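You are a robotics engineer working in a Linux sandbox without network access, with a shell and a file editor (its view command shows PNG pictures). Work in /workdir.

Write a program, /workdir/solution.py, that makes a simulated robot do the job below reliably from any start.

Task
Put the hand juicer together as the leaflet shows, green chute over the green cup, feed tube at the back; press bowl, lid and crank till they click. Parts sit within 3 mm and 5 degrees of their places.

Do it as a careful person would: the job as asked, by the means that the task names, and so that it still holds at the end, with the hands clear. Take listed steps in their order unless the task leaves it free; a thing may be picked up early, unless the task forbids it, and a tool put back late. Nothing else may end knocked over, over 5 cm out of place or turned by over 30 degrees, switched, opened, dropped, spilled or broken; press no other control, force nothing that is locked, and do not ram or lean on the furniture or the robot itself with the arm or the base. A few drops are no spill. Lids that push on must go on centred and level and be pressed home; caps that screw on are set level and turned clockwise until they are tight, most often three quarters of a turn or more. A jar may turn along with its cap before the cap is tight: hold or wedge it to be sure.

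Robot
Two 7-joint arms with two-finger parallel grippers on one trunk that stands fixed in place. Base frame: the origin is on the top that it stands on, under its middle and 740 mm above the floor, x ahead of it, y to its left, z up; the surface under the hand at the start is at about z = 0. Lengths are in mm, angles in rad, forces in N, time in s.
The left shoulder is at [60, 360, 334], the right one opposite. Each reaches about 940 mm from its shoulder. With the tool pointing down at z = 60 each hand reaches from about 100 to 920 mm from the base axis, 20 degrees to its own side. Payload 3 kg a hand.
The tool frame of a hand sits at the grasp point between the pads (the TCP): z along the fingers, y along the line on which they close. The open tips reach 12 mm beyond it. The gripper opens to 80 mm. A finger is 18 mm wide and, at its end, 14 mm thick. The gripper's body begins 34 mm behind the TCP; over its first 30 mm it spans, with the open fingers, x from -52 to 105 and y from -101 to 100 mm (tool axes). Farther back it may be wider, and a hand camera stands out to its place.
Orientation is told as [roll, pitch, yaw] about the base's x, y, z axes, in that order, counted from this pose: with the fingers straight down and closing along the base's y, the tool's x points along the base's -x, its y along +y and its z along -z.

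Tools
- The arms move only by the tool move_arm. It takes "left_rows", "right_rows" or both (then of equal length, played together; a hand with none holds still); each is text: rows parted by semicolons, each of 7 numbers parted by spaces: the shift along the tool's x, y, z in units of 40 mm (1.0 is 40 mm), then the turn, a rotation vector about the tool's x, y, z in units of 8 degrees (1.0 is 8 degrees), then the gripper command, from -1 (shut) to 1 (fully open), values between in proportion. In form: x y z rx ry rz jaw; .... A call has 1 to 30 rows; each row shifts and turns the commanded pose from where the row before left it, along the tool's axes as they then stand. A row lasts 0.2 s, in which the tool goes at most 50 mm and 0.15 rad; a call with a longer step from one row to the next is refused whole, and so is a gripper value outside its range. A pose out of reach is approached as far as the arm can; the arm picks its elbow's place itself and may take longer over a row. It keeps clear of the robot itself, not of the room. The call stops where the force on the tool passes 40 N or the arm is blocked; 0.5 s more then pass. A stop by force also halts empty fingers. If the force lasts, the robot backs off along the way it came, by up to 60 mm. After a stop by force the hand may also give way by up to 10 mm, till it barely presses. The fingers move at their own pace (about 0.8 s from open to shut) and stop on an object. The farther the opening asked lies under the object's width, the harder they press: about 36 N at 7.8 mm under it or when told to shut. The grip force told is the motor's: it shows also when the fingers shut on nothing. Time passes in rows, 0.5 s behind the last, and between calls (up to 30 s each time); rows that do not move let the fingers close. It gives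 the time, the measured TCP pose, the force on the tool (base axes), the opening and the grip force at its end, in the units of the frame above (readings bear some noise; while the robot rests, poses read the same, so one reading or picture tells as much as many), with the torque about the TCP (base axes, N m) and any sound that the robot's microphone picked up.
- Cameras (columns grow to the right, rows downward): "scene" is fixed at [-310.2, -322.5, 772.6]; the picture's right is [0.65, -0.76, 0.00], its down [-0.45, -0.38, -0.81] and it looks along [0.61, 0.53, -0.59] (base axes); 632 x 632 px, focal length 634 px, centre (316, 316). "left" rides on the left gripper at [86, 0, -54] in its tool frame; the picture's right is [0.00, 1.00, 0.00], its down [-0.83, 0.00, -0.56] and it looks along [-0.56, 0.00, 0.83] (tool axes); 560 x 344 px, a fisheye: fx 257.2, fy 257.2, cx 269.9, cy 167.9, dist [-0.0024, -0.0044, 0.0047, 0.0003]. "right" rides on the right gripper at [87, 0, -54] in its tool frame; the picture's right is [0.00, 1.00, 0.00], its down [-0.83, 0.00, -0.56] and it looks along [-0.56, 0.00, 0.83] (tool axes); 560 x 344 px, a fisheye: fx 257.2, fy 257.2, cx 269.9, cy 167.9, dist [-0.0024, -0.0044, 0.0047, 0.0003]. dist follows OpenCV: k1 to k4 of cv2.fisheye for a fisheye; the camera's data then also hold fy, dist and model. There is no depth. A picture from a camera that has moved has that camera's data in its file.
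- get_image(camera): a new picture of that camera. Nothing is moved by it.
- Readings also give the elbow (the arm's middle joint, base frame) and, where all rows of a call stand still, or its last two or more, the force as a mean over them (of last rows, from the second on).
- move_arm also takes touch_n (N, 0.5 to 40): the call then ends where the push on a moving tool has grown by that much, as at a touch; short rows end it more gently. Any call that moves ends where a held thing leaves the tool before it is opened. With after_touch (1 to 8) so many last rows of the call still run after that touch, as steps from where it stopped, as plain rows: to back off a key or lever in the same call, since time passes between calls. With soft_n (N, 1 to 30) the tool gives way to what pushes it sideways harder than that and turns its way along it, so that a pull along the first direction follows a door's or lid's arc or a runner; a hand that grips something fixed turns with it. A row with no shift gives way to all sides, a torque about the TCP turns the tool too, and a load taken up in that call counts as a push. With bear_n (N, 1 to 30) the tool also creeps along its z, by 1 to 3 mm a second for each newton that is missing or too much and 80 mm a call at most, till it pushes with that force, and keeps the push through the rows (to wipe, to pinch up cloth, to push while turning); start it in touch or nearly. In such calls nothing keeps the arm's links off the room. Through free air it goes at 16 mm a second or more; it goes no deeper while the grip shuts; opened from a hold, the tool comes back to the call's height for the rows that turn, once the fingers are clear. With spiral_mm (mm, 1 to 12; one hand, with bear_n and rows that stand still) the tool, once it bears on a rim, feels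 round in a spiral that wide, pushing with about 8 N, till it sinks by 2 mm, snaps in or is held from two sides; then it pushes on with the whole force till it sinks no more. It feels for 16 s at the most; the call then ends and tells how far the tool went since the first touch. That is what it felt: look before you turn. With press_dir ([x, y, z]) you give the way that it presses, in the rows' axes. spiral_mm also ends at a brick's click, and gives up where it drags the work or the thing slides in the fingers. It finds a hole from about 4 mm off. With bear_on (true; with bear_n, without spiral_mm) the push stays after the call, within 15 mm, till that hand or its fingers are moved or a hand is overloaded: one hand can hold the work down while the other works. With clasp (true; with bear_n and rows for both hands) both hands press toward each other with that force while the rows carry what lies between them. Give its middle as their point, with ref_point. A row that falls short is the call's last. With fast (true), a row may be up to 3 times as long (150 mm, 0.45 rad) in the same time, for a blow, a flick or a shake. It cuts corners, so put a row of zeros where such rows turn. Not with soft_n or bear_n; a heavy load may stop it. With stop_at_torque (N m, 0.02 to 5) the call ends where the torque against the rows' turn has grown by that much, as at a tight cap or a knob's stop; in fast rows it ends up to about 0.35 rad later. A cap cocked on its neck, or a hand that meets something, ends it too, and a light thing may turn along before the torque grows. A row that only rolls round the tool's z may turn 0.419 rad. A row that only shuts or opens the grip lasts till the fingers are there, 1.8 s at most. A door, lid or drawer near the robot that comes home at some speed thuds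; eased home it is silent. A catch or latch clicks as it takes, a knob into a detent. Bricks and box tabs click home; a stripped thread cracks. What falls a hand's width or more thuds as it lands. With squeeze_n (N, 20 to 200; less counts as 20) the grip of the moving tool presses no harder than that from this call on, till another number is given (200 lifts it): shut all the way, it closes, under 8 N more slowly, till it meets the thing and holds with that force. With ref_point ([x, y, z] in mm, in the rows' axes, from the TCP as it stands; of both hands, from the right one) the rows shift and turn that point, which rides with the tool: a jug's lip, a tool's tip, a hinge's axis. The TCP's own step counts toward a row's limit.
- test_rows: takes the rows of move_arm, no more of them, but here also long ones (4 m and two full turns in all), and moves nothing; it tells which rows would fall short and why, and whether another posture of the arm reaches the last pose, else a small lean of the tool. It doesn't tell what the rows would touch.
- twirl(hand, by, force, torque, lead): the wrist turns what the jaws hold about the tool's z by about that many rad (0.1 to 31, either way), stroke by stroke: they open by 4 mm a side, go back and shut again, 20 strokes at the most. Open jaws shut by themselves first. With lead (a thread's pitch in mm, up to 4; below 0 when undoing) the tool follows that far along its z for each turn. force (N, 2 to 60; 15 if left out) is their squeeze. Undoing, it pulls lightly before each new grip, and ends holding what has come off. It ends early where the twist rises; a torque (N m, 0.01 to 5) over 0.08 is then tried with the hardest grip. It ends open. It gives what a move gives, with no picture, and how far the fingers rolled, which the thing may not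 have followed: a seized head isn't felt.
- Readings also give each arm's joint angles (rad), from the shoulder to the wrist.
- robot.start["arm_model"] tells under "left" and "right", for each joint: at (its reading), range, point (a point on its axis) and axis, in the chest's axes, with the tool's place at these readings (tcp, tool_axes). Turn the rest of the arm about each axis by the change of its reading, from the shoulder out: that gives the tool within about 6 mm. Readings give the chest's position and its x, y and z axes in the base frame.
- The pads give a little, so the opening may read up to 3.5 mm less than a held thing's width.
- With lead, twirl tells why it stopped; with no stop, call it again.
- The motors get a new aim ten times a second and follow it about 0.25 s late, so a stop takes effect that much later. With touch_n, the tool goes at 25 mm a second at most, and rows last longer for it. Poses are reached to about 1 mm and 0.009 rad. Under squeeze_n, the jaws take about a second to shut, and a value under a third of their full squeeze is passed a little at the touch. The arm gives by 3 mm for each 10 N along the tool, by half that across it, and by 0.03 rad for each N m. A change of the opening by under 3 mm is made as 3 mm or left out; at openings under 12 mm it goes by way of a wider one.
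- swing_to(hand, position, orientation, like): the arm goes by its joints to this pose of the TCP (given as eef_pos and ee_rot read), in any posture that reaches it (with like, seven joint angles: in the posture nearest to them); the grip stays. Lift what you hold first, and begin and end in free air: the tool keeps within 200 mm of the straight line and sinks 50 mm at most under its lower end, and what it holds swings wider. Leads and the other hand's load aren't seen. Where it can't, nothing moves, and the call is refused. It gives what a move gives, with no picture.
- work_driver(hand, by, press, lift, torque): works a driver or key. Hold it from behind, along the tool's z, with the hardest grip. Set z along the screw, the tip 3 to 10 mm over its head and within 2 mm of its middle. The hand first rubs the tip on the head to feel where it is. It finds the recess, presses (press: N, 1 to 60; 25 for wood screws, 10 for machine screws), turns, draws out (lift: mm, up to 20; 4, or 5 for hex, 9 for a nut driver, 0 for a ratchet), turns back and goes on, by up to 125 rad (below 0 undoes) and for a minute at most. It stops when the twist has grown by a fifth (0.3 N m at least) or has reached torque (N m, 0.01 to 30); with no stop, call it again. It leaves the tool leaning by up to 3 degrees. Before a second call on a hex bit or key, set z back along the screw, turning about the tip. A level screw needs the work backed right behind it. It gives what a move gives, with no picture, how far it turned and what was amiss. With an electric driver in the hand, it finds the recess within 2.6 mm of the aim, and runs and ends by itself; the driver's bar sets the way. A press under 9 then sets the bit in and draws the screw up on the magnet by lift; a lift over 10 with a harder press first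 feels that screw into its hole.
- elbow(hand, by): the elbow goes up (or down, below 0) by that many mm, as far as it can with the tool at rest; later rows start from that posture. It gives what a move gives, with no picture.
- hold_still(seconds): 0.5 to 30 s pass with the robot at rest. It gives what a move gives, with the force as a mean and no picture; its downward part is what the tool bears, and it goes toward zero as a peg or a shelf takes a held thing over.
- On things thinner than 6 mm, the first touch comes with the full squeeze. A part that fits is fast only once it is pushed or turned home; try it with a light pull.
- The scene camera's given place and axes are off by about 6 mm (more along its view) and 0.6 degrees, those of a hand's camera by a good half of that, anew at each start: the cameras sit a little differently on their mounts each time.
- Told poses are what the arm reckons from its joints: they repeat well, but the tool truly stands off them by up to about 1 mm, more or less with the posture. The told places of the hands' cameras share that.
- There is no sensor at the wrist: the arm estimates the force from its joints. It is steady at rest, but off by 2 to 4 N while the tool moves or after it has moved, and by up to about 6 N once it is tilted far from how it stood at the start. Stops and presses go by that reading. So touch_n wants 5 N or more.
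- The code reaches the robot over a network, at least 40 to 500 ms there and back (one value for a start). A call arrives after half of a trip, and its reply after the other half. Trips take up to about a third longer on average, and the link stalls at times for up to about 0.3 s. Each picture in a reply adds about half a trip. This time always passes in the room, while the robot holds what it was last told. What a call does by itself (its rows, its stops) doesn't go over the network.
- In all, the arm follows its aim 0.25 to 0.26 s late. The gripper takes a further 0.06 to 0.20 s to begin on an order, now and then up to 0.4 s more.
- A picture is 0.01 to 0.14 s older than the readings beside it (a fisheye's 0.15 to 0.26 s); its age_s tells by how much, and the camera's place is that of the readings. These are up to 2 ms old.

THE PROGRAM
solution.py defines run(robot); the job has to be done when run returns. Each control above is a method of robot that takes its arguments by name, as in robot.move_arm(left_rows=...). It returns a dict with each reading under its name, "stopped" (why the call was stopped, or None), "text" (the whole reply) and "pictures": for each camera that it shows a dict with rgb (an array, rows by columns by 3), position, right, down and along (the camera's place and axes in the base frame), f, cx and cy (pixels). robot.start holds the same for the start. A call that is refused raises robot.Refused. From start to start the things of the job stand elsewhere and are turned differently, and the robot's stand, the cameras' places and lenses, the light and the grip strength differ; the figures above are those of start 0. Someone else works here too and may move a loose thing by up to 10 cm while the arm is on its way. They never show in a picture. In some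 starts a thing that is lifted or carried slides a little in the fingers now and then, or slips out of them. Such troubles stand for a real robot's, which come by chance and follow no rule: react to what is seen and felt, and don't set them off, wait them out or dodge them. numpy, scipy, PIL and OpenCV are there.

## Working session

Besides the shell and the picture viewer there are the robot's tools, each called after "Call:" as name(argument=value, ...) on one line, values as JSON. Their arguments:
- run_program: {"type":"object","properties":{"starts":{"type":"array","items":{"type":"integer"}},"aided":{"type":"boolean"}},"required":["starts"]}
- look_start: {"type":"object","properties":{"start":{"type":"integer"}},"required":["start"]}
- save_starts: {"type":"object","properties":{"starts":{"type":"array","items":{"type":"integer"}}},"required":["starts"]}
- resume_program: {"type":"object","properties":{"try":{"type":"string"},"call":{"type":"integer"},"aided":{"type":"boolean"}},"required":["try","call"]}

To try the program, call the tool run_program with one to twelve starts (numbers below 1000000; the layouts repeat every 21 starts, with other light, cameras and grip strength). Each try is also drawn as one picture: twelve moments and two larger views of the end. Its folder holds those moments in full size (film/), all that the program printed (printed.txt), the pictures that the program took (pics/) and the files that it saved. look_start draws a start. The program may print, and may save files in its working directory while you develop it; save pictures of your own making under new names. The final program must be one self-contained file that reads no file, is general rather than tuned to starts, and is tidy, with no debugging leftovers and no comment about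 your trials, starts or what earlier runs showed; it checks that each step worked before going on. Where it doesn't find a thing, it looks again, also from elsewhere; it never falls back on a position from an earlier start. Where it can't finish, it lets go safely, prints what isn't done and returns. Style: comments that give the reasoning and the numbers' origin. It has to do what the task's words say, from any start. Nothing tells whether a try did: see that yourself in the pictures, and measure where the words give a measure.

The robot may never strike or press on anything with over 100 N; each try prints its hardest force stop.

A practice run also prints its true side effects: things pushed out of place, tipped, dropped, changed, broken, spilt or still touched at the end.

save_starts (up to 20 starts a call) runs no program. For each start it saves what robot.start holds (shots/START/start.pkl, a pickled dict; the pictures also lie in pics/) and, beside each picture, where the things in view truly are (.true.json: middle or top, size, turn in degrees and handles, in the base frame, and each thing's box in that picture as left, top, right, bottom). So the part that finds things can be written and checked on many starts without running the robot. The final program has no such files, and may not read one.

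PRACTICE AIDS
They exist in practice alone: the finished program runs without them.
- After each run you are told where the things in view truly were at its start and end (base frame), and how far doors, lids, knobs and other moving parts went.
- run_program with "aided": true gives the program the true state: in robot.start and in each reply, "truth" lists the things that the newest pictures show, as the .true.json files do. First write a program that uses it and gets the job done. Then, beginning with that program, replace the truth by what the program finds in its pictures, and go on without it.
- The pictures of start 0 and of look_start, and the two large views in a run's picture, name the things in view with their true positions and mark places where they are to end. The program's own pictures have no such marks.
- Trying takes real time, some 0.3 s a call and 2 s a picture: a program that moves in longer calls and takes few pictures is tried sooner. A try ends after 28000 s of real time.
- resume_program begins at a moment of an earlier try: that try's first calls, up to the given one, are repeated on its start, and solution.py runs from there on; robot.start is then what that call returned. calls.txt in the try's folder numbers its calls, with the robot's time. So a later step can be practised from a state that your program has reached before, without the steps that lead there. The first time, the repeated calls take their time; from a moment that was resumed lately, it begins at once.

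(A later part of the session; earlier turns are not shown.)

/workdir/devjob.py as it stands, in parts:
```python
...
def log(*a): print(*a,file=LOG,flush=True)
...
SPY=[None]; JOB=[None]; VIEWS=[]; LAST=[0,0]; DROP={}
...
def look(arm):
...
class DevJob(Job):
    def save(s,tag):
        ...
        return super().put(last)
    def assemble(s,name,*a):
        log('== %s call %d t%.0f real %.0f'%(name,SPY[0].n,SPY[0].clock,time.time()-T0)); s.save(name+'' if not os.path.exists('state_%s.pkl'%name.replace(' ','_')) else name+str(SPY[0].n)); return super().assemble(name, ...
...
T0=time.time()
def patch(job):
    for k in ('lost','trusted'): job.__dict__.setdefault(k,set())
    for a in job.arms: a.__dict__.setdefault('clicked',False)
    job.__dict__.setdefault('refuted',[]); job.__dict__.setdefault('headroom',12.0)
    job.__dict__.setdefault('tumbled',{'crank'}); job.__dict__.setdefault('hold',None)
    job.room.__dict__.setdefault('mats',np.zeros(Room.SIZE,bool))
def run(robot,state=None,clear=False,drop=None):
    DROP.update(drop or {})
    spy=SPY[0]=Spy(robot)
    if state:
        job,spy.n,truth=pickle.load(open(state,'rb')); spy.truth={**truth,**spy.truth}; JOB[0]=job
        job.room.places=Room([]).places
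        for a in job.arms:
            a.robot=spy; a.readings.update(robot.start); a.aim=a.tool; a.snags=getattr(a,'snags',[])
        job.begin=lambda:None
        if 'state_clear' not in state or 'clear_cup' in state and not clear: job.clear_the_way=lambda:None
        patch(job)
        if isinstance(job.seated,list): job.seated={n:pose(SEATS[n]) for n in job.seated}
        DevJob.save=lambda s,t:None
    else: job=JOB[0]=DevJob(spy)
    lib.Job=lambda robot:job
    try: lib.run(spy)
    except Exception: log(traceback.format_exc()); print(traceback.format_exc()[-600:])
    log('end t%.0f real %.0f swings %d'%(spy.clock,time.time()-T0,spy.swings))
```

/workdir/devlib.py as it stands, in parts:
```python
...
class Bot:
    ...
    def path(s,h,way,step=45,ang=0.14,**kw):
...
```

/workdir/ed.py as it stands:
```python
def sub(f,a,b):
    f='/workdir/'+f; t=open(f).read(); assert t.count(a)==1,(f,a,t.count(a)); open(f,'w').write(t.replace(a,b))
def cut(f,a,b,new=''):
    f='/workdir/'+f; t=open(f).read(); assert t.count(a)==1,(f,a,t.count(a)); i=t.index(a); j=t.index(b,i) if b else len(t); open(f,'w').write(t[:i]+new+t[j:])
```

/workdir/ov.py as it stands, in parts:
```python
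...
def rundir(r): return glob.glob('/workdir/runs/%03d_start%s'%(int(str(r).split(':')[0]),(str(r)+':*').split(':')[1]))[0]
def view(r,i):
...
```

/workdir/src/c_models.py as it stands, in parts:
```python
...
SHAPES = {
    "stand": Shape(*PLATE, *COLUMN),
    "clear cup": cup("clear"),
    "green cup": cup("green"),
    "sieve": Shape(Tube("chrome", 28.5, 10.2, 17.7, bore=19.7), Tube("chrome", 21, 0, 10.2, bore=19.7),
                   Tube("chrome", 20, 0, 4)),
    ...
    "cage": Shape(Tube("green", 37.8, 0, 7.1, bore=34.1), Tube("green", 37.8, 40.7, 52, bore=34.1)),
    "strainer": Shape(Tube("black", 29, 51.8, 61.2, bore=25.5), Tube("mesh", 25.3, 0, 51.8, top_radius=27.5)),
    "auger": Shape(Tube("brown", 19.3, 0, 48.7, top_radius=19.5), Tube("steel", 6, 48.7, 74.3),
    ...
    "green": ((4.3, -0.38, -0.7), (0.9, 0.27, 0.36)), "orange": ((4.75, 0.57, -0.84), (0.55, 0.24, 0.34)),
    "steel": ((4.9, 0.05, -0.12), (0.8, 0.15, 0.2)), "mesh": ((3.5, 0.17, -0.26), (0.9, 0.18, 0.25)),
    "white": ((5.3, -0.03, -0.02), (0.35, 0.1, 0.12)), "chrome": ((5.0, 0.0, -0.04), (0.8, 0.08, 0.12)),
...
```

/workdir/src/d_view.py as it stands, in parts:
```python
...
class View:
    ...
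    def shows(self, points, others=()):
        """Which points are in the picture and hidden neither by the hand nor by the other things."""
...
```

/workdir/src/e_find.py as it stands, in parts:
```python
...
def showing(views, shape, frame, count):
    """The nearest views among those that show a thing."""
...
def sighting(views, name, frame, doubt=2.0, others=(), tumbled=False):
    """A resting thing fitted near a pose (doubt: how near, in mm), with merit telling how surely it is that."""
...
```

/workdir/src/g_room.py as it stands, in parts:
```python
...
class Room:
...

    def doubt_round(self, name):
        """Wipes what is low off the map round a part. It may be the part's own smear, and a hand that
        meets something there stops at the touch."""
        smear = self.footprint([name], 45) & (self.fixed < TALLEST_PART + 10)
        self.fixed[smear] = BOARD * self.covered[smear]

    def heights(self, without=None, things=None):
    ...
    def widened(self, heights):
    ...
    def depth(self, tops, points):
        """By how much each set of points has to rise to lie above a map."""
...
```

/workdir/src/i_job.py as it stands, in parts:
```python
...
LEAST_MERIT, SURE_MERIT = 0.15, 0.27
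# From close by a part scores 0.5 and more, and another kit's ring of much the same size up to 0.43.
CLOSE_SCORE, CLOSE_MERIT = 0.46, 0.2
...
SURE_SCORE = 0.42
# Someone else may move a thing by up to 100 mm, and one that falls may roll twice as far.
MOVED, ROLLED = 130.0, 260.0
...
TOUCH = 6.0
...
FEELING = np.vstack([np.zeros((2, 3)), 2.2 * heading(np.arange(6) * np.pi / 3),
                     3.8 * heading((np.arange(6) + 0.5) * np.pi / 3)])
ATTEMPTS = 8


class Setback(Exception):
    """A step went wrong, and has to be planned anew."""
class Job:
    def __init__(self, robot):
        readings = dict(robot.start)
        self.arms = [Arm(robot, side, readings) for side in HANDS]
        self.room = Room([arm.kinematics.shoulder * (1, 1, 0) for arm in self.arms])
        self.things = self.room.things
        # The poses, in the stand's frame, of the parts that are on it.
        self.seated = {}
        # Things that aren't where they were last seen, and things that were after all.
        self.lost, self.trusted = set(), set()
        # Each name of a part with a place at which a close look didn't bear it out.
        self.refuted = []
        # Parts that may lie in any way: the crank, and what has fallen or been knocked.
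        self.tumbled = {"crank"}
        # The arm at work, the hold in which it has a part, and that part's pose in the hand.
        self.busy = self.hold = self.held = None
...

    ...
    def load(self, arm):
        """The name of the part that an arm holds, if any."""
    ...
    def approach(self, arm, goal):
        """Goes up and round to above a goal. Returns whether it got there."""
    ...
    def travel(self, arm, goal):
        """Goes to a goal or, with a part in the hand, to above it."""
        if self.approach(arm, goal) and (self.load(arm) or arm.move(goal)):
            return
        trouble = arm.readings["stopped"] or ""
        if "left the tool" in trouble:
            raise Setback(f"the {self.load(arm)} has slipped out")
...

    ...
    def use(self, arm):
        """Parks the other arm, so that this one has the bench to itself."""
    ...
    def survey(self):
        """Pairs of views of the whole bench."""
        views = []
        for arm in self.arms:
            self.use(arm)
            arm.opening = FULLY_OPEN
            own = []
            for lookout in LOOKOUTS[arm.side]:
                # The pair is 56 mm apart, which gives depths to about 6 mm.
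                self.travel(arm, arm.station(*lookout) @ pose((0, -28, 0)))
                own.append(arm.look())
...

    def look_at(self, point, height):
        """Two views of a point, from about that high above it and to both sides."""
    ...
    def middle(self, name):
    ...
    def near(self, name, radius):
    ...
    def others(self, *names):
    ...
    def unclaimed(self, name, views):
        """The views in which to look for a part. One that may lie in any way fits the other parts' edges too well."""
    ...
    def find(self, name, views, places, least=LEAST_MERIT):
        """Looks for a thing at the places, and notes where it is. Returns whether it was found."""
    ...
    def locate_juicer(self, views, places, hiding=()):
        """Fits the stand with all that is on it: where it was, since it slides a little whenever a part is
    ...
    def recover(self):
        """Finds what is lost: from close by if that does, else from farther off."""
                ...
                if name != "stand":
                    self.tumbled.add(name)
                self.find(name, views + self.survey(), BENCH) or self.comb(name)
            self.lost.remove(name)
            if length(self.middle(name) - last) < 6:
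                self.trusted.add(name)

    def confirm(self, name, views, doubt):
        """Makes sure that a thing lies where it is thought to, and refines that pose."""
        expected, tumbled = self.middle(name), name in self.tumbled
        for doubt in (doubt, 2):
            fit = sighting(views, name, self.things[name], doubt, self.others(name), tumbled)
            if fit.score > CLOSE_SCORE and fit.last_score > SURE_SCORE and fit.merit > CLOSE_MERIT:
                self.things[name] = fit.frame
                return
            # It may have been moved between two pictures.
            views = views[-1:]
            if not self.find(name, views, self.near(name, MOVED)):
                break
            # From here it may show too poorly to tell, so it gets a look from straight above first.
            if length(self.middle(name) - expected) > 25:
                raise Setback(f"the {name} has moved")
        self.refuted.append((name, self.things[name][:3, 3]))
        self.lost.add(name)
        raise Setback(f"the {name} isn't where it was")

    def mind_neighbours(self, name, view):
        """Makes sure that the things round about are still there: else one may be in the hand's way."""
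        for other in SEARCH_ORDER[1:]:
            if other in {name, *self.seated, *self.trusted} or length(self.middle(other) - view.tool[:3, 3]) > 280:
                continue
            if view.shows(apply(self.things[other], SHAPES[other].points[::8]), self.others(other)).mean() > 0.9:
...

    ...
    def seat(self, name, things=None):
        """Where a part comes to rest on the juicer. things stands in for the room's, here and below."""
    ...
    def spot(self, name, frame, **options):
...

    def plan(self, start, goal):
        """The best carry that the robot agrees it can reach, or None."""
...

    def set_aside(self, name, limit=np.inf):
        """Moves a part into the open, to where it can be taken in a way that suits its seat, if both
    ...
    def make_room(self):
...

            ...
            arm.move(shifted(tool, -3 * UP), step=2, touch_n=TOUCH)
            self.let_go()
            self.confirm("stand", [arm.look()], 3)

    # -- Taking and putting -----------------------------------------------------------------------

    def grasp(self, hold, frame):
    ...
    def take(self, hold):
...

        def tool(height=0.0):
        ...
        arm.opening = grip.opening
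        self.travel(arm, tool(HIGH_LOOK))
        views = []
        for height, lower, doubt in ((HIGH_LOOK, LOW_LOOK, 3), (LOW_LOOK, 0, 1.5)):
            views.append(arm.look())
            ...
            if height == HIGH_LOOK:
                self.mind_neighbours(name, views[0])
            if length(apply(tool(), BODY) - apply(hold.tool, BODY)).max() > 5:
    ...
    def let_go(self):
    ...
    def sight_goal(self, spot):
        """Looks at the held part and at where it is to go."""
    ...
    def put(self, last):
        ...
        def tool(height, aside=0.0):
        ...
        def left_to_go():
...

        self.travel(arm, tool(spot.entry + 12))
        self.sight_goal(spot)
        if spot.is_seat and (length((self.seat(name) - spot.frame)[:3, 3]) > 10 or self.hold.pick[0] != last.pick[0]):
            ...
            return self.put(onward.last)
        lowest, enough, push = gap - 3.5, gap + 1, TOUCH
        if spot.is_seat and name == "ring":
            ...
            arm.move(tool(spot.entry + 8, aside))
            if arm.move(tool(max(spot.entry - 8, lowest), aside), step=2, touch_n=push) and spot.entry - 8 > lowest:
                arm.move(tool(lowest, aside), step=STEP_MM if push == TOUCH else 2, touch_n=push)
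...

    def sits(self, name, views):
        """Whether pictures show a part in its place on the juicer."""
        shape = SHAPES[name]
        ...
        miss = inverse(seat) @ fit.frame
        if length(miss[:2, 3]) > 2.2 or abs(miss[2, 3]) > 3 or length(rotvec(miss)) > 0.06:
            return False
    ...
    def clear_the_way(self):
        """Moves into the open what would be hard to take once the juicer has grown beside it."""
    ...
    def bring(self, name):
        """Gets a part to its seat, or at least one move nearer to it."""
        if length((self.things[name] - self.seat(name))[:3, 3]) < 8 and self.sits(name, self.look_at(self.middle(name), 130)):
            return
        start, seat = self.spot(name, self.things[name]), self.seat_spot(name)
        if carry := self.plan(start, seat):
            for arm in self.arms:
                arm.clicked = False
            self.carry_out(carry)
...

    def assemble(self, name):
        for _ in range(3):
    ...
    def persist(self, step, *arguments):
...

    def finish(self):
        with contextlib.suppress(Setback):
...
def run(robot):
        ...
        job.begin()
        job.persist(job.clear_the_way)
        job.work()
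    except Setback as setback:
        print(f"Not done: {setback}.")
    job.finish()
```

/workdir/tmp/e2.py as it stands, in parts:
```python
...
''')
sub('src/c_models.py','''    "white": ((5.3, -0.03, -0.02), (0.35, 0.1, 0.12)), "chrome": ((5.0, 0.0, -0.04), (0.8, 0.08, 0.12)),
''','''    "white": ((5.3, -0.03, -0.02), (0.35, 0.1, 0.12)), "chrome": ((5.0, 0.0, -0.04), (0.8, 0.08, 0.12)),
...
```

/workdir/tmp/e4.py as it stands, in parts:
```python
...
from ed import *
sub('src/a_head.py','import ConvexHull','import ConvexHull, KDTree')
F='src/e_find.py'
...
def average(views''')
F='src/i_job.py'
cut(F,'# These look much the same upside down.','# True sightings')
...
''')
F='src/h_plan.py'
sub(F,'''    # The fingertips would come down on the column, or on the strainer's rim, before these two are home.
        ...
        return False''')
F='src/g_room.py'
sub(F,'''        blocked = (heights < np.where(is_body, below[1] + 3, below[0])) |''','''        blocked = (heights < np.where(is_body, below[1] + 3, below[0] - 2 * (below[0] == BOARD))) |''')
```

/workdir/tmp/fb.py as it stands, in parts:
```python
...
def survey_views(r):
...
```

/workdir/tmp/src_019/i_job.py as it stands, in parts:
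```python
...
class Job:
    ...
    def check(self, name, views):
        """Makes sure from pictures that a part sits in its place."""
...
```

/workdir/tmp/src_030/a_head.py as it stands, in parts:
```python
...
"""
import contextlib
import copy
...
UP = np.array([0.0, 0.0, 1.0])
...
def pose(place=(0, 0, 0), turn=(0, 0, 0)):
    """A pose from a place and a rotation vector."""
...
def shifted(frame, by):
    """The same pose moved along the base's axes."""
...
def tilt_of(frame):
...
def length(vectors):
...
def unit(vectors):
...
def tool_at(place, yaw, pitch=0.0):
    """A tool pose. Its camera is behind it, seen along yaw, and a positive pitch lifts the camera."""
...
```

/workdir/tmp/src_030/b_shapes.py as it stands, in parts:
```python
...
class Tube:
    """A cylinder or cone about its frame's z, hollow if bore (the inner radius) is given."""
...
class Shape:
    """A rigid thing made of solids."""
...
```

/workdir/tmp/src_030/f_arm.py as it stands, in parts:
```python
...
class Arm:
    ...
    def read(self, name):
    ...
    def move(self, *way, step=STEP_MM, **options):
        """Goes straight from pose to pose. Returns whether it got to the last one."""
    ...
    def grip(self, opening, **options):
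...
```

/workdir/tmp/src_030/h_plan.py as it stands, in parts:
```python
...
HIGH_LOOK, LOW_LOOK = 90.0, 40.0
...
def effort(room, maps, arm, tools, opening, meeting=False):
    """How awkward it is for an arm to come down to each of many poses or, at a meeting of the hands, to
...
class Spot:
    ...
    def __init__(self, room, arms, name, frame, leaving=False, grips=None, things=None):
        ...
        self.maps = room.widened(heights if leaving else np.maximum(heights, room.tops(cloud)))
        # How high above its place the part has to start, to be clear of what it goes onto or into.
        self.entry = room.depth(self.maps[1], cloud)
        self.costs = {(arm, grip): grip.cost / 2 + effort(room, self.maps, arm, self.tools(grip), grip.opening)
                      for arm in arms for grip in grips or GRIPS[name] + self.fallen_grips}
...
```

View /workdir/tmp/o.png

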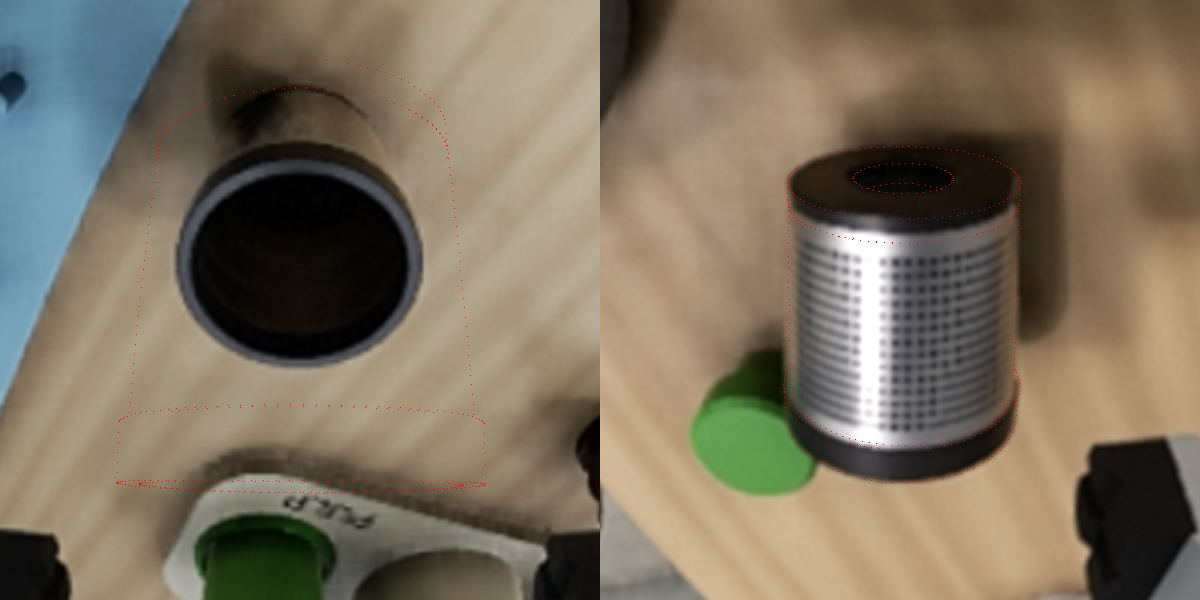

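```bash
cd /workdir && python3 - <<'E'
from ed import *
sub('src/c_models.py','''Tube("mesh", 25.3, 0, 51.8, top_radius=27.5)),''','''Tube("mesh", 25.4, 3, 51.8, top_radius=27.5),
                      Tube("black", 25.4, 0, 3, bore=11)),''')
sub('src/c_models.py','"mesh": ((3.5, 0.17, -0.26), (0.9, 0.18, 0.25))','"mesh": ((3.9, 0.1, -0.18), (1.3, 0.18, 0.25))')
cut('src/i_job.py','''    def confirm(self''','''    def mind_neighbours''','''    def confirm(self, name, views, doubt):
        """Makes sure that a thing lies where it is thought to, and refines that pose."""
        expected, tumbled, scores = self.middle(name), name in self.tumbled, []
        # What a wider search has led back to is the best there is, however poorly it shows.
        least = POOR_SCORE if name in self.trusted else RING_SCORE if name == "ring" else SURE_SCORE
        for doubt in (doubt, 2):
            fit = sighting(self.unclaimed(name, views), name, self.things[name], doubt, self.others(name), tumbled)
            scores.append(min(fit.score, fit.last_score + 0.04, fit.merit / 0.43))
            if scores[-1] > least:
                self.things[name] = fit.frame
                return
            # It may have been moved between two pictures.
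            views = views[-1:]
            if not self.find(name, views, self.near(name, MOVED)):
                break
            # From here it may show too poorly to tell, so it gets a look from straight above first.
            if length(self.middle(name) - expected) > 25:
                self.trusted.discard(name)
                raise Setback(f"the {name} has moved")
        self.refuted.append((name, self.things[name][:3, 3], min(max(scores) / 0.5, 1) ** 2))
        self.lost.add(name)
        raise Setback(f"the {name} isn't where it was")

''')
sub('src/i_job.py','''            if length(self.middle(name) - last) < 6:
                self.trusted.add(name)
''','''            (self.trusted.add if length(self.middle(name) - last) < 6 else self.trusted.discard)(name)
''')
cut('src/i_job.py','''# From close by a part scores''','''# Someone else may''','''# From close by a shape that is truly there scores 0.5 and more, but a clear or dark one in poor light as
# little as 0.35. Clutter gives up to 0.35, and another kit's ring of much the same size up to 0.43.
POOR_SCORE, SURE_SCORE, RING_SCORE = 0.3, 0.42, 0.46
''')
sub('src/i_job.py','''        # Each name of a part with a place at which a close look didn't bear it out.''','''        # A part's name, a place at which a close look didn't bear it out, and how much credit is left to that.''')
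E
python3 build.py; export OMP_NUM_THREADS=1 OPENBLAS_NUM_THREADS=1; python3 tmp/fb.py 1 & cat > tmp/st2.py <<'E'
import sys; sys.path.insert(0,'/workdir'); sys.path.insert(0,'/workdir/tmp')
from fb import *
import re
old=Shape(Tube("black", 29, 51.8, 61.2, bore=25.5), Tube("mesh", 25.3, 0, 51.8, top_radius=27.5)); new=SHAPES['strainer']
for r in ('30:85','30:86','30:92','30:93','29:83','27:50','27:53'):
    L=open(ov.rundir(r)+'/log.txt').read(); ids=eval(re.findall(r'sight confirm strainer (\[\d+, \d+\])',L)[0]); f=ov.view(r,18).things['strainer']; out=[]
    for views in ([ov.view(r,i) for i in ids],showing(survey_views(r),new,f,6)):
        for S in (old,new):
            SHAPES['strainer']=S; fit=sighting(views,'strainer',f,2); out.append('%.2f/%.2f %s'%(fit.merit,fit.score,(fit.frame[:3,3]-views[-1].truth['strainer']['centre'])[:2].round(1)))
    print(r,*out)
E
python3 tmp/st2.py; wait
```

```text
30:85 0.44/0.74 [0.4 1.7] 0.32/0.71 [0.1 2.3] 0.38/0.55 [ 0.8 -0.6] 0.35/0.53 [ 0.6 -0.5]
30:86 0.48/0.69 [-2.4 -0.1] 0.36/0.69 [-2.4 -0.2] 0.38/0.50 [-0.6  0.6] 0.31/0.47 [-0.9  0.5]
30:92 0.46/0.66 [ 0.5 -0.3] 0.33/0.63 [ 0.5 -0.2] 0.36/0.46 [-1.9 -1.3] 0.29/0.43 [-2.3 -1.4]
30:93 0.50/0.72 [ 0.5 -0.8] 0.35/0.69 [ 0.8 -0.2] 0.42/0.56 [ 0.3 -1.5] 0.36/0.54 [ 0.3 -1.8]
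29:83 0.49/0.74 [-0.7  0.5] 0.34/0.71 [-0.8  0.9] 0.37/0.49 [ 1.1 -0.5] 0.28/0.46 [ 1.4 -0.2]
27:50 0.54/0.76 [1.2 0.4] 0.39/0.75 [1.3 0.5] 0.41/0.56 [-0.3  1. ] 0.34/0.53 [-0.7  1. ]
27:53 0.57/0.72 [ 0.5 -0.6] 0.42/0.68 [ 0.7 -0.2] 0.41/0.49 [ 0.1 -2.1] 0.33/0.47 [-0.2 -2. ]
 1 29:76 strainer  50 n8/20 tilt 86 OK  true 0.38/0.49 t1.5 @[76, -115, 27] | false 0.20/0.26 t0.4 @[91, -119, 30] 61s
```

```bash
cd /workdir && awk '/^== washer/,/^== lid/' runs/030_start86/log.txt | cut -c1-170 | head -70; grep -n "passed its limit" runs/030_start86/log.txt | cut -c1-200
```

```text
== washer call 406 t597 real 935
  plan washer left grip 0 cost 2.6 lean 0.00 0.00 to 349 76 148
    sight confirm washer [68] merit 0.49 score 0.69 at 489.5 23.5 15.4 step 1.1 0.3 0.3 err 1.5 -0.5 -2.4
      #420 t621 l {'touch_n': 6.0} pos 488.2 23.3 66.4 F 1.9 0.5 -0.4 w 43.9   []
    sight confirm washer [68, 69] merit 0.44 score 0.72 at 489.1 23.4 16.6 step -0.3 -0.1 1.2 err 1.1 -0.6 -1.2
      #423 t625 l {'touch_n': 6.0} pos 487.9 23.3 27.4 F -0.7 2.4 0.4 w 43.9   []
      #424 t626 l {'squeeze_n': 200} pos 487.8 23.2 27.4 F -0.6 2.5 0.5 w 26.1   []
    fit in_hand [70] score 0.67 shown 0.72 step 1.1 -0.1 1.1 / -0.0 0.1 -0.0
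    fit in_hand [70] score 0.67 shown 0.72 step 1.0 -0.1 1.2 / -0.0 0.2 -0.0
    held err -0.9 -2.2 -1.9 stand err 0.8 0.5 -0.0 y-0.2
    fit fit_near [70] score 0.60 shown 0.95 step -0.5 0.0 -0.6 / -0.0 0.1 0.3
      #432 t640 l {'touch_n': 6.0} pos 349.3 76.9 193.4 F -0.1 0.2 0.2 w 26.1   []
      #433 t642 l {'touch_n': 6.0} pos 349.8 77.0 180.6 F 0.0 -0.1 -0.3 w 25.7 stopped in row 1 (left hand): TOUCH  []
    fit in_hand [71] score 0.25 shown 0.72 step -0.8 0.0 -1.1 / -0.0 0.1 0.0
    fit in_hand [71] score 0.56 shown 0.74 step -0.7 0.2 0.0 / -0.0 -18.1 -0.0
    fit in_hand [71] score 0.42 shown 0.72 step -0.8 -0.3 0.7 / -0.0 -29.0 -0.0
    fit in_hand [71] score 0.57 shown 0.74 step -0.2 0.2 -0.4 / -0.0 -4.9 -0.0
    fit in_hand [71] score 0.25 shown 0.65 step 5.4 0.0 8.6 / -0.0 -1.5 0.0
    fit in_hand [71] score 0.57 shown 0.74 step 0.4 0.2 -0.8 / -0.0 8.3 -0.0
    held err 0.1 -0.8 -1.3 stand err 0.8 1.0 -0.6 y0.2
    fit fit_near [71] score 0.59 shown 0.94 step -0.2 -0.1 -0.6 / -0.0 0.1 -0.0
      #438 t649 l {'touch_n': 6.0} pos 347.6 74.5 193.4 F -0.1 2.0 -0.6 w 25.7   []
      #439 t651 l {'touch_n': 6.0} pos 347.6 74.1 166.1 F 2.5 1.0 2.7 w 25.7 stopped in row 1 (left hand): TOUCH  []
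    fit in_hand [72] score 0.58 shown 0.74 step -0.2 -0.1 0.1 / -0.0 -0.1 0.0
    fit in_hand [72] score 0.58 shown 0.74 step -0.2 -0.1 0.1 / -0.0 -0.5 -0.0
    fit in_hand [72] score 0.60 shown 0.74 step -0.9 -0.0 0.9 / -0.0 -13.5 -0.0
    fit in_hand [72] score 0.58 shown 0.74 step 0.7 -0.1 -0.7 / -0.0 12.3 -0.0
    fit in_hand [72] score 0.48 shown 0.70 step 2.9 0.0 3.5 / -0.0 16.8 0.0
    fit in_hand [72] score 0.37 shown 0.82 step 6.5 -0.0 -7.4 / -0.0 4.7 -0.0
    held err 0.3 -0.6 -1.9 stand err 0.7 1.2 -0.6 y0.2
    fit fit_near [72] score 0.59 shown 0.89 step 0.4 0.5 -0.1 / -0.0 -0.0 -0.0
      #444 t658 l {'touch_n': 6.0} pos 349.5 73.7 193.5 F 1.8 -0.1 1.5 w 25.7   []
      #445 t660 l {'touch_n': 6.0} pos 349.6 73.8 165.9 F 0.0 1.6 3.1 w 25.7 stopped in row 1 (left hand): TOUCH  []
    fit in_hand [73] score 0.59 shown 0.74 step -0.2 0.0 0.1 / -0.0 -0.1 -0.0
    fit in_hand [73] score 0.60 shown 0.74 step -0.2 0.0 0.2 / -0.0 -0.6 -0.0
    fit in_hand [73] score 0.60 shown 0.74 step -0.7 0.0 0.7 / -0.0 -13.7 -0.0
    fit in_hand [73] score 0.59 shown 0.74 step 0.4 -0.0 -0.4 / -0.0 12.6 -0.0
    fit in_hand [73] score 0.46 shown 0.70 step 3.1 0.0 3.2 / -0.0 17.0 0.0
    fit in_hand [73] score 0.59 shown 0.74 step 1.5 -0.1 -1.5 / -0.0 25.1 -0.0
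    held err 0.2 0.2 -1.5 stand err 1.2 0.8 -0.1 y0.1
    fit fit_near [73] score 0.60 shown 0.89 step -0.1 -0.1 -0.1 / 0.0 -0.0 -0.0
      #450 t666 l {'touch_n': 6.0} pos 348.7 76.5 193.7 F -0.1 1.2 -0.4 w 25.7   []
      #451 t668 l {'touch_n': 6.0} pos 349.0 76.3 180.1 F -0.3 1.3 0.1 w 25.4 stopped in row 1 (left hand): TOUCH  []
    fit in_hand [74] score 0.53 shown 0.74 step -0.4 0.0 0.4 / -0.0 -0.5 -0.0
    fit in_hand [74] score 0.60 shown 0.73 step 0.1 0.0 0.3 / -0.0 -3.9 -0.0
    fit in_hand [74] score 0.59 shown 0.72 step -0.4 -0.0 0.9 / -0.0 -17.1 -0.0
    fit in_hand [74] score 0.60 shown 0.72 step 0.7 -0.0 -0.2 / -0.0 9.1 -0.0
    fit in_hand [74] score 0.42 shown 0.68 step 3.0 -0.0 3.5 / -0.0 16.7 0.0
    fit in_hand [74] score 0.43 shown 0.77 step 4.7 -0.1 -4.4 / -0.0 5.0 -0.0
    held err 0.8 0.5 -1.7 stand err 1.1 0.9 -0.1 y0.1
    fit fit_near [74] score 0.59 shown 0.88 step -0.1 0.0 0.1 / -0.0 -0.0 0.0
      #456 t675 l {'touch_n': 6.0} pos 346.5 75.3 192.6 F 0.7 0.5 -0.9 w 25.4   []
      #457 t676 l {'touch_n': 6.0} pos 346.8 75.6 180.7 F 1.7 1.5 0.5 w 25.4 stopped in row 1 (left hand): TOUCH  []
    fit in_hand [75] score 0.57 shown 0.72 step -0.3 -0.0 0.5 / -0.0 -0.5 -0.0
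    fit in_hand [75] score 0.62 shown 0.74 step 0.5 0.0 -0.1 / -0.0 -3.9 -0.0
    fit in_hand [75] score 0.61 shown 0.74 step -0.0 -0.0 0.5 / -0.0 -16.9 -0.0
    fit in_hand [75] score 0.63 shown 0.74 step 1.2 -0.0 -0.7 / -0.0 9.0 -0.0
    fit in_hand [75] score 0.38 shown 0.70 step 2.7 -0.0 3.4 / -0.0 16.8 0.0
    fit in_hand [75] score 0.47 shown 0.80 step 6.3 -0.1 -5.5 / -0.0 -0.7 0.0
    held err 0.8 0.7 -1.0 stand err 1.2 1.0 0.1 y0.1
    fit fit_near [75] score 0.59 shown 0.88 step -0.2 -0.1 -0.1 / -0.1 0.0 -0.0
      #462 t683 l {'touch_n': 6.0} pos 344.3 72.9 191.4 F 2.2 2.4 0.1 w 25.4   []
      #463 t684 l {'touch_n': 6.0} pos 344.6 72.7 180.2 F 1.4 2.2 0.9 w 25.4 stopped in row 1 (left hand): TOUCH  []
    fit in_hand [76] score 0.63 shown 0.72 step 0.2 -0.0 0.1 / -0.0 -0.1 -0.0
    fit in_hand [76] score 0.64 shown 0.72 step 0.9 -0.0 -0.6 / -0.0 -1.1 -0.0
    held err 0.8 0.9 -1.5 stand err 1.1 1.2 -0.1 y0.1
    fit fit_near [76] score 0.58 shown 0.90 step 0.3 0.2 -0.2 / -0.0 -0.0 0.0
      #468 t691 l {'touch_n': 6.0} pos 346.0 71.5 191.5 F 1.8 1.0 1.5 w 25.4   []
      #469 t693 l {'touch_n': 6.0} pos 346.2 71.2 166.3 F 1.4 1.5 2.1 w 25.4 stopped in row 1 (left hand): TOUCH  []
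    fit in_hand [77] score 0.61 shown 0.72 step 0.0 -0.0 -0.1 / -0.0 -0.1 -0.0
151:      #309 t450 l {'touch_n': 26} pos 348.7 74.7 144.3 F -0.6 0.9 1.9 w 71.9 stopped in row 13 (left hand): the force on the tool passed its limit at 40 N (the readings are from after the stop) sn
```

```bash
cd /workdir && python3 - <<'E'
from ed import *
sub('src/c_models.py','"mesh": ((3.9, 0.1, -0.18), (1.3, 0.18, 0.25))','"mesh": ((3.6, 0.14, -0.22), (1.3, 0.18, 0.25))')
E
awk '/^== ring/,/^== bowl/' runs/030_start93/log.txt | grep -v "fit in_hand\|fit_near" | cut -c1-150 | head -40; echo; awk '/^== washer/,/^== lid/' runs/030_start93/log.txt | grep -v "fit in_hand\|fit_near" | cut -c1-150 | head -24;echo; awk '/^== crank/,/^end/' runs/030_start93/log.txt | grep -v "fit in_hand\|fit_near" | cut -c1-150 | head -50
```

```text
== ring call 227 t258 real 617
  plan ring left grip 0 cost 2.1 lean 0.00 0.00 to 315 66 83
    sight confirm ring [37] merit 0.45 score 0.82 at 480.1 121.8 18.5 step 0.0 3.1 0.6 err -0.9 0.8 0.4
      #238 t274 l {'touch_n': 6.0} pos 481.3 120.9 68.7 F 0.1 -0.7 1.4 w 63.2   []
    sight confirm ring [37, 38] merit 0.39 score 0.78 at 480.0 121.8 19.0 step -0.1 -0.1 0.5 err -1.0 0.8 0.9
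      #241 t277 l {'touch_n': 6.0} pos 481.2 121.3 28.0 F -1.3 0.9 0.5 w 63.2   []
      #242 t279 l {'squeeze_n': 20} pos 481.2 121.3 27.8 F -1.2 0.8 0.7 w 47.0   []
    held err -2.4 -1.6 1.7 stand err -4.1 1.4 1.1 y0.1
      #249 t288 l {'touch_n': 14} pos 319.5 62.6 114.3 F -0.4 -0.5 1.5 w 47.0   []
      #250 t291 l {'touch_n': 14} pos 318.8 62.8 100.8 F 2.8 -0.5 1.2 w 46.7 stopped in row 12 (left hand): TOUCH  []
    fit sits [40] score 0.22 shown 0.78 step -0.7 0.3 2.4 / -0.1 -0.8 -0.0
  !! NOT SITTING
    TRUE miss 1.0 -0.0 10.1  stand err -2.9 -2.2 0.4 y-0.0
  !! the ring doesn't seem to sit in its place
== ring call 254 t293 real 655
  plan ring right grip 0 cost 2.1 lean 0.01 0.00 to 316 63 82
    sight confirm ring [41] merit 0.54 score 0.80 at 319.4 63.8 94.1 step 1.0 0.4 1.7 err 0.4 -0.2 2.0
      #268 t314 r {'touch_n': 6.0} pos 319.0 62.1 144.2 F 2.2 1.0 0.4 w 62.4   []
    sight confirm ring [41, 42] merit 0.47 score 0.74 at 319.2 64.8 92.4 step -0.2 0.8 -1.8 err 0.2 0.1 0.1
      #271 t318 r {'touch_n': 6.0} pos 319.3 61.2 101.8 F 2.6 -0.4 0.6 w 62.4   []
      #272 t319 r {'squeeze_n': 20} pos 319.1 61.2 101.9 F 2.4 -0.2 1.7 w 45.6   []
    held err 0.9 1.8 -1.1 stand err -2.9 -2.2 0.4 y-0.0
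      #278 t327 r {'touch_n': 14} pos 320.1 61.4 104.1 F -0.4 0.7 11.6 w 45.1   []
      #279 t328 r {'touch_n': 14} pos 320.3 62.7 97.5 F 0.0 3.8 10.0 w 45.1   []
    fit sits [44] score 0.87 shown 0.78 step 0.2 0.4 0.6 / 0.1 -0.0 0.0
    TRUE miss 0.0 0.0 0.1  stand err 0.7 -0.2 -0.3 y-0.0
== bowl call 283 t331 real 694

== washer call 485 t589 real 960
  no plan
  plan crank right grip 2relay cost 4.2 lean 0.05 0.00 to 405 295 0
    sight confirm crank [72] merit 0.50 score 0.69 at 422.5 -15.8 8.2 step -2.2 0.2 0.8 err -0.6 2.1 -8.0
  !! the crank lies otherwise than it seemed
== washer call 498 t633 real 1059
  plan washer left grip 0 cost 2.5 lean 0.00 0.01 to 320 64 148
    sight confirm washer [73] merit 0.53 score 0.71 at 480.4 44.6 18.3 step -0.0 0.7 -2.2 err -0.6 -1.4 0.5
      #513 t656 l {'touch_n': 6.0} pos 481.7 43.5 68.6 F 0.4 -1.4 0.9 w 43.7   []
    sight confirm washer [73, 74] merit 0.55 score 0.76 at 480.2 44.7 18.5 step -0.2 0.1 0.2 err -0.8 -1.3 0.7
      #516 t660 l {'touch_n': 6.0} pos 481.4 44.0 36.9 F 0.8 -1.4 0.9 w 43.7 stopped in row 2 (left hand): TOUCH  []
  !! the hand didn't get down to the washer
== washer call 516 t660 real 1081
  plan washer right grip 0 cost 3.6 lean 0.55 0.55 to 320 64 148
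    sight confirm washer [75] merit 0.48 score 0.86 at 481.8 46.5 17.7 step 1.6 1.9 -0.8 err 0.8 0.5 -0.1
      #530 t680 r {'touch_n': 6.0} pos 481.4 46.6 70.1 F 0.4 -0.1 0.2 w 43.5   []
    sight confirm washer [75, 76] merit 0.31 score 0.79 at 481.7 46.5 17.8 step -0.1 -0.0 0.1 err 0.7 0.5 -0.1
      #533 t683 r {'touch_n': 6.0} pos 481.9 46.7 29.4 F 2.7 0.6 -1.9 w 43.5   []
      #534 t684 r {'squeeze_n': 200} pos 481.9 46.7 29.4 F 2.6 0.6 -2.0 w 25.9   []
    held err 0.7 0.7 -1.5 stand err 0.1 -0.9 -0.3 y-0.1
    held err 1.1 1.0 -1.4 stand err 1.4 -0.9 -0.2 y-0.1
      #544 t695 r {'touch_n': 6.0} pos 319.4 62.7 195.5 F 1.7 2.5 -0.5 w 25.7   []
      #545 t698 r {'touch_n': 6.0} pos 319.4 63.3 167.5 F 1.5 1.4 -0.1 w 25.7 stopped in row 1 (right hand): TOUCH  []
    fit sits [79] score 0.82 shown 0.79 step 0.0 -0.4 1.7 / 0.2 0.3 -0.0

== crank call 619 t788 real 1209
  no plan
  !! there is no way to take the crank
      #621 t794 swing r 397 28 261 dq 0.37 w 79.9   swung
  refind crank [91, 92] True 424 -18 17 tilt 1.6 err 1.1 -0.1 0.9 m0.51/0.67 5s
== crank call 629 t801 real 1224
  plan crank right grip 2relay cost 4.2 lean 0.22 0.00 to 320 65 175
    sight confirm crank [93] merit 0.42 score 0.59 at 425.1 -16.0 15.9 step 1.0 1.9 -1.1 err 2.1 1.9 -0.2
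      #641 t823 r {'touch_n': 6.0} pos 451.0 9.1 68.7 F -0.1 -2.2 -0.9 w 21.6   []
    sight confirm crank [93, 94] merit 0.48 score 0.63 at 424.5 -15.7 12.5 step -0.2 0.2 -0.8 err 1.4 2.1 -3.4
  !! the crank lies otherwise than it seemed
== crank call 643 t824 real 1240
  plan crank right grip 2relay cost 5.3 lean 0.23 0.00 to 320 65 175
    sight confirm crank [95] merit 0.47 score 0.67 at 424.9 -15.7 12.2 step -0.2 0.3 -2.1 err 1.9 2.2 -3.9
      #656 t843 r {'touch_n': 6.0} pos 451.6 9.2 64.7 F 1.2 -2.2 0.9 w 21.6   []
    sight confirm crank [95, 96] merit 0.44 score 0.57 at 422.5 -15.7 7.3 step -2.3 -0.1 0.2 err -0.4 2.1 -8.6
  !! the crank lies otherwise than it seemed
== crank call 658 t844 real 1256
  no plan
  !! there is no way to take the crank
  refind crank [97, 98] True 424 -18 16 tilt 1.6 err 1.0 -0.1 0.1 m0.50/0.67 6s
== crank call 667 t855 real 1270
  plan crank right grip 2relay cost 4.2 lean 0.22 0.00 to 320 65 175
    sight confirm crank [99] merit 0.41 score 0.59 at 424.9 -16.0 15.6 step 0.5 -0.1 1.2 err 1.9 1.8 -0.5
      #679 t878 r {'touch_n': 6.0} pos 451.5 9.5 67.6 F 2.6 -0.4 0.4 w 20.8   []
    sight confirm crank [99, 100] merit 0.43 score 0.61 at 424.1 -15.6 14.7 step -0.7 0.3 -1.0 err 1.2 2.1 -1.5
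      #682 t881 r {'touch_n': 6.0} pos 450.6 9.3 26.9 F 0.8 -2.6 1.0 w 20.8   []
      #683 t882 r {'squeeze_n': 200} pos 450.7 9.4 26.9 F 0.8 -2.5 1.2 w 6.2   []
    held err -0.2 1.6 1.0 stand err 1.2 1.0 -0.2 y-0.0
      #696 t904 l {'touch_n': 6.0} pos 386.3 26.7 373.7 F -2.0 -1.9 1.0 w 37.8   []
      #697 t905 l {'squeeze_n': 200} pos 386.2 26.5 373.8 F -2.6 -3.1 1.8 w 20.8   []
    held err 0.5 0.3 1.4 stand err 1.2 1.0 -0.2 y-0.0
      #714 t932 l {'touch_n': 6.0} pos 320.8 -11.3 240.5 F -0.2 -0.4 1.3 w 20.8   []
      #715 t933 l {'touch_n': 6.0} pos 320.9 -11.3 230.7 F 0.1 -0.7 2.7 w 20.8   []
    fit sits [103] score 0.62 shown 1.00 step 1.1 -0.2 -0.3 / 0.3 0.7 -0.9
    TRUE miss 0.9 -0.0 -0.5 y-1.0 stand err 0.6 -0.1 0.6 y0.1
  plan crank right grip press cost 2.1 lean 0.01 0.01 to 319 64 176
      #734 t958 r {'touch_n': 26} pos 318.8 64.1 217.9 F 1.2 -1.2 0.6 w 0.0 stopped in row 15 (right hand): TOUCH snap []
      #736 t963 r {'touch_n': 33} pos 318.5 64.9 218.2 F 1.1 -1.6 4.1 w 0.0 stopped in row 19 (right hand): TOUCH  []
end t968 real 1363 swings 160
```

```bash
cd /workdir && python3 - <<'E'
from ed import *
J='src/i_job.py'
sub('src/a_head.py','import contextlib','import collections\nimport contextlib')
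sub(J,'ATTEMPTS = 8\n','''# These drop into place by themselves once they are threaded past a shoulder, 14 mm above the ring's seat
# and 24 mm above the washer's. So they may be let go this far above it.
THREADED = {"ring": 12.5, "washer": 18.0}
# The heights at which the feet of the cups and the sieve pass under the bowl's outlets.
DUCKING = {"clear cup": 16.0, "green cup": 16.0, "sieve": 68.0}
# So many moves, failed or not, are spent on one part before the job is given up.
PATIENCE = 16
''')
sub(J,'''        # The arm at work,''','''        # Whether the cups are due for a check.
        self.shaken = False
        # The arm at work,''')
sub(J,'''        """Goes to a goal or, with a part in the hand, to above it."""
''','''        """Goes to a goal or, with a part in the hand, to above it."""
        if (name := self.load(arm)) and (detour := self.room.detour(name, frame := arm.aim @ self.held)).any():
            lifted = shifted(arm.aim, max(DUCKING[name] - frame[2, 3], 0) * UP)
            arm.move(lifted, shifted(lifted, detour), step=8)
''')
sub('src/g_room.py','''    def doubt_round(''','''    def detour(self, name, frame):
        """The shift that takes a cup or the sieve out from under the outlets, once the bowl is on the stand."""
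        apart = (frame - self.things["bowl"])[:3, 3]
        if name not in UNGUIDED or apart[2] > -10:
            return np.zeros(3)
        # The chute is 74 mm long, and the sieve 57 mm wide.
        return unit(apart * (1, 1, 0)) * max(110 - length(apart[:2]), 0)

    def doubt_round(''')
sub('src/h_plan.py','''        self.entry = room.depth(self.maps[1], cloud)
''','''        self.detour = room.detour(name, frame)
        self.entry = room.depth(self.maps[1], cloud + self.detour)
''')
sub('src/h_plan.py','''        # How high above its place the part has to start, to be clear of what it goes onto or into.
''','''        # How far beside and above its place the part has to start, to be clear of what it goes onto or into.
''')
# take: side look
sub(J,'''        self.travel(arm, tool(HIGH_LOOK))
        views = []
''','''        views = []
        # A fallen part may lie on something, and only a look from another side tells how high it is.
        sides = tool(HIGH_LOOK) @ np.array([pose((0, side, 0)) for side in (-70, 70)])
        if tilt_of(self.things[name]) > 0.1 and (costs := effort(self.room, hold.spot.maps, arm, sides, grip.opening)).min() < np.inf:
            self.approach(arm, sides[costs.argmin()])
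            views.append(arm.look())
        self.travel(arm, tool(HIGH_LOOK))
''')
sub(J,'self.mind_neighbours(name, views[0])','self.mind_neighbours(name, views[-1])')
# put
sub(J,'''        self.travel(arm, tool(spot.entry + 12))
''','''        self.travel(arm, tool(spot.entry + 12, spot.detour))
''')
cut(J,'''        lowest, enough, push = gap - 3.5''','''            if arm.move(tool(max(spot.entry - 8''','''        lowest, enough = gap - 3.5, THREADED.get(name, gap + 1) if spot.is_seat else gap + 1
        # Squashed by the jaws, the ring's bore needs a push to pass the shoulder.
        push = 14 if spot.is_seat and name == "ring" else TOUCH
        for tried, aside in enumerate(FEELING if spot.is_seat and not spot.detour.any() else FEELING[:1]):
            # The camera's errors cancel best where the part is close to its seat.
            if tried or left_to_go() > spot.entry + 35:
                arm.move(shifted(arm.aim, (spot.entry + 12 - left_to_go()) * UP) if tried else tool(spot.entry + 12, spot.detour))
                self.sight_goal(spot)
            arm.move(tool(spot.entry + 8, aside + spot.detour))
            if spot.detour.any():
                arm.move(tool(spot.entry + 4, spot.detour), tool(spot.entry + 4), touch_n=TOUCH)
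            # A stop takes 0.25 s, so the stretch where the part may meet a rim is gone at 10 mm a second.
''')
sub(J,'''        self.let_go()
        self.lost.add(name)
        self.tumbled.add(name)
''','''        self.let_go()
        self.lost.add(name)
        self.tumbled.add(name)
        self.shaken = True
''')
sub(J,'''        """Gets a part to its seat, or at least one move nearer to it."""
''','''        """Gets a part to its seat, or at least one move nearer to it."""
        if name == "clear cup" and self.things["sieve"][2, 3] > 40:
            # The sieve is still in the cup, and hides it from the camera and the fingers.
            self.things[name] = self.things["sieve"] @ pose(np.subtract(SEATS[name], SEATS["sieve"]))
            if self.set_aside("sieve"):
                return
''')
sub(J,'''            self.tumbled.add(name)
            raise Setback(f"the {name} doesn't seem''','''            self.tumbled.add(name)
            self.shaken = name == "sieve"
            raise Setback(f"the {name} doesn't seem''')
cut(J,'''    def assemble(self, name):''','''    def finish(self):''','''    def inspect(self):
        """Makes sure that the cups and the sieve, which nothing holds, haven't been knocked out of place.
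        A sieve that sits vouches for the cup under it."""
        for name in self.seated.keys() & {"green cup", "sieve" if "sieve" in self.seated else "clear cup"}:
            views = self.look_at(self.middle(name), 130)
            if not self.locate_juicer(views, self.near("stand", MOVED)):
                self.lost.add("stand")
                raise Setback("the stand isn't where it was")
            del self.seated[name]
            if not self.sits(name, views, 2.8):
                print(f"The {name} has been knocked out of place.")
                self.lost.add(name)
                self.tumbled.add(name)
                if name == "sieve":
                    del self.seated["clear cup"]
        self.shaken = False

    def undone(self):
        """The parts that aren't home yet, in the leaflet's order."""
        return [name for name, (_, _, height) in SEATS.items() if name not in self.seated or self.seated[name][2, 3] > height]

    def advance(self, name):
        """Does the next thing that a part needs."""
        (self.press if name in self.seated else self.bring)(name)
        # The cups are checked before the bowl's outlets cover them, and at the very end.
        self.shaken |= self.undone()[:1] in ([], ["bowl"]) and name not in self.undone()

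    def work(self):
        moves, cleared = collections.Counter(), False
        while self.undone() or self.shaken:
            name = (self.undone() or ["juicer"])[0]
            moves[name] += 1
            if moves[name] > PATIENCE:
                raise Setback(f"the {name} has been tried too often")
            try:
                self.recover()
                if not cleared:
                    self.clear_the_way()
                    cleared = True
                elif self.shaken:
                    self.inspect()
                else:
                    self.advance(name)
            except Setback as setback:
                print(f"Trying again, as {setback}.")

''')
sub(J,'''        job.persist(job.clear_the_way)
''','')
sub(J,'''        print(f"Not done: {setback}.")''','''        print(f"Stopped, as {setback}. Not done: {', '.join(job.undone()) or 'the last check'}.")''')
sub(J,'''    def sits(self, name, views):
        """Whether pictures show a part in its place on the juicer."""''','''    def sits(self, name, views, leeway=2.2):
        """Whether pictures show a part in its place on the juicer. Of the 3 mm by which it may be off, some
        are kept for the pictures' errors."""''')
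sub(J,'length(miss[:2, 3]) > 2.2 or','length(miss[:2, 3]) > leeway or')
# dev wrapper
cut('devjob.py','    def assemble(s,name,*a):','    def plan(','''    def advance(s,name,*a):
        if name in KNOCK and name not in s.seated: s.knock(*KNOCK.pop(name))
        if name not in s.seated:
            log('== %s call %d t%.0f real %.0f'%(name,SPY[0].n,SPY[0].clock,time.time()-T0)); s.save(name+'' if not os.path.exists('state_%s.pkl'%name.replace(' ','_')) else name+str(SPY[0].n))
        return super().advance(name,*a)
    def knock(s,name,dist,z):
        """pushes a seated part sideways with shut fingers"""
        log('  KNOCKING',name); S=s.things['stand']; best=None
        for a in s.arms:
            for sgn in (1,-1):
                for yaw in (0,np.pi):
                    x=SEATS[name][0]*1.12; T=[S@tool_at((x,sgn*y,z),yaw+(0 if x>0 else np.pi),p) for p in [0.8 if yaw else -0.8] for y in (55,41-dist)]
                    c=effort(s.room,s.room.widened(s.room.heights()),a,np.array(T[:1]),0)[0]
                    if best is None or c<best[0]: best=(c,a,T)
        c,a,T=best; log('   knock cost',c)
        if c<np.inf: s.use(a); a.opening=0; s.travel(a,T[0]); a.move(T[1],step=10); a.move(T[0]); a.move(shifted(a.aim,100*UP))
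    def inspect(s):
        log('== inspect call %d t%.0f real %.0f'%(SPY[0].n,SPY[0].clock,time.time()-T0)); s.save('inspect%d'%SPY[0].n); return super().inspect()
''')
sub('devjob.py','DROP={}','DROP={}; KNOCK={}')
sub('devjob.py','drop=None):\n    DROP.update(drop or {})','drop=None,knock=None):\n    DROP.update(drop or {}); KNOCK.update(knock or {})')
sub('devjob.py',"job.__dict__.setdefault('hold',None)","job.__dict__.setdefault('hold',None); job.__dict__.setdefault('shaken',False)\n    for a in job.arms: a.mount.__dict__.setdefault('cast',np.zeros(3,np.float32))")
E
python3 build.py; python3 -c "import devjob"; cat solution.py; python3 - <<'E'
import sys; sys.path.insert(0,'/workdir')
from lib import *
print(tool_at((0,0,0),0,0.8)[:3,:3].round(2))
E
```

```text
import sys,os; sys.path.insert(0,'/workdir')
import devjob
T=lambda a,h=60:[((0,a,0),h)]
D={92:{'green cup':T(0.9),'auger':T(0.4),'crank':T(0.3)},
   85:{'clear cup':T(0.9),'cage':T(0.9),'washer':T(0.6)},
   86:{'sieve':T(1.1),'lid':T(1.1,80),'ring':T(0.6)},
   87:{'bowl':T(1.1,80),'strainer':T(0.9)},
   89:{'cage':T(-0.8),'lid':T(-0.9,90),'pusher':T(0.7)},
   93:{'bowl':T(-0.9,90),'auger':T(0.5),'sieve':T(-0.9)}}
def run(robot): devjob.run(robot,drop=D.get(int(os.getcwd().split('start')[-1])))
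[[-0.7   0.   -0.72]
 [ 0.    1.    0.  ]
 [ 0.72  0.   -0.7 ]]
```

```bash
cd /workdir && sed -i 's/for p in \[0.8 if yaw else -0.8\]/for p in [-0.8 if yaw else 0.8]/' devjob.py && cat > solution.py <<'E'
import sys,os; sys.path.insert(0,'/workdir')
import devjob
T=lambda a,h=60:[((0,a,0),h)]
D={114:{'clear cup':T(0.5),'auger':T(0.4)},113:{'clear cup':T(-0.9),'strainer':T(0.7),'washer':T(0.6)}}
K={105:{'cage':('green cup',12,45)},107:{'lid':('clear cup',14,40)},109:{'strainer':('green cup',60,45)},111:{'ring':('clear cup',55,40)}}
def run(robot):
    s=int(os.getcwd().split('start')[-1]); devjob.run(robot,drop=D.get(s),knock=K.get(s))
E
```

```text
(no output)
```

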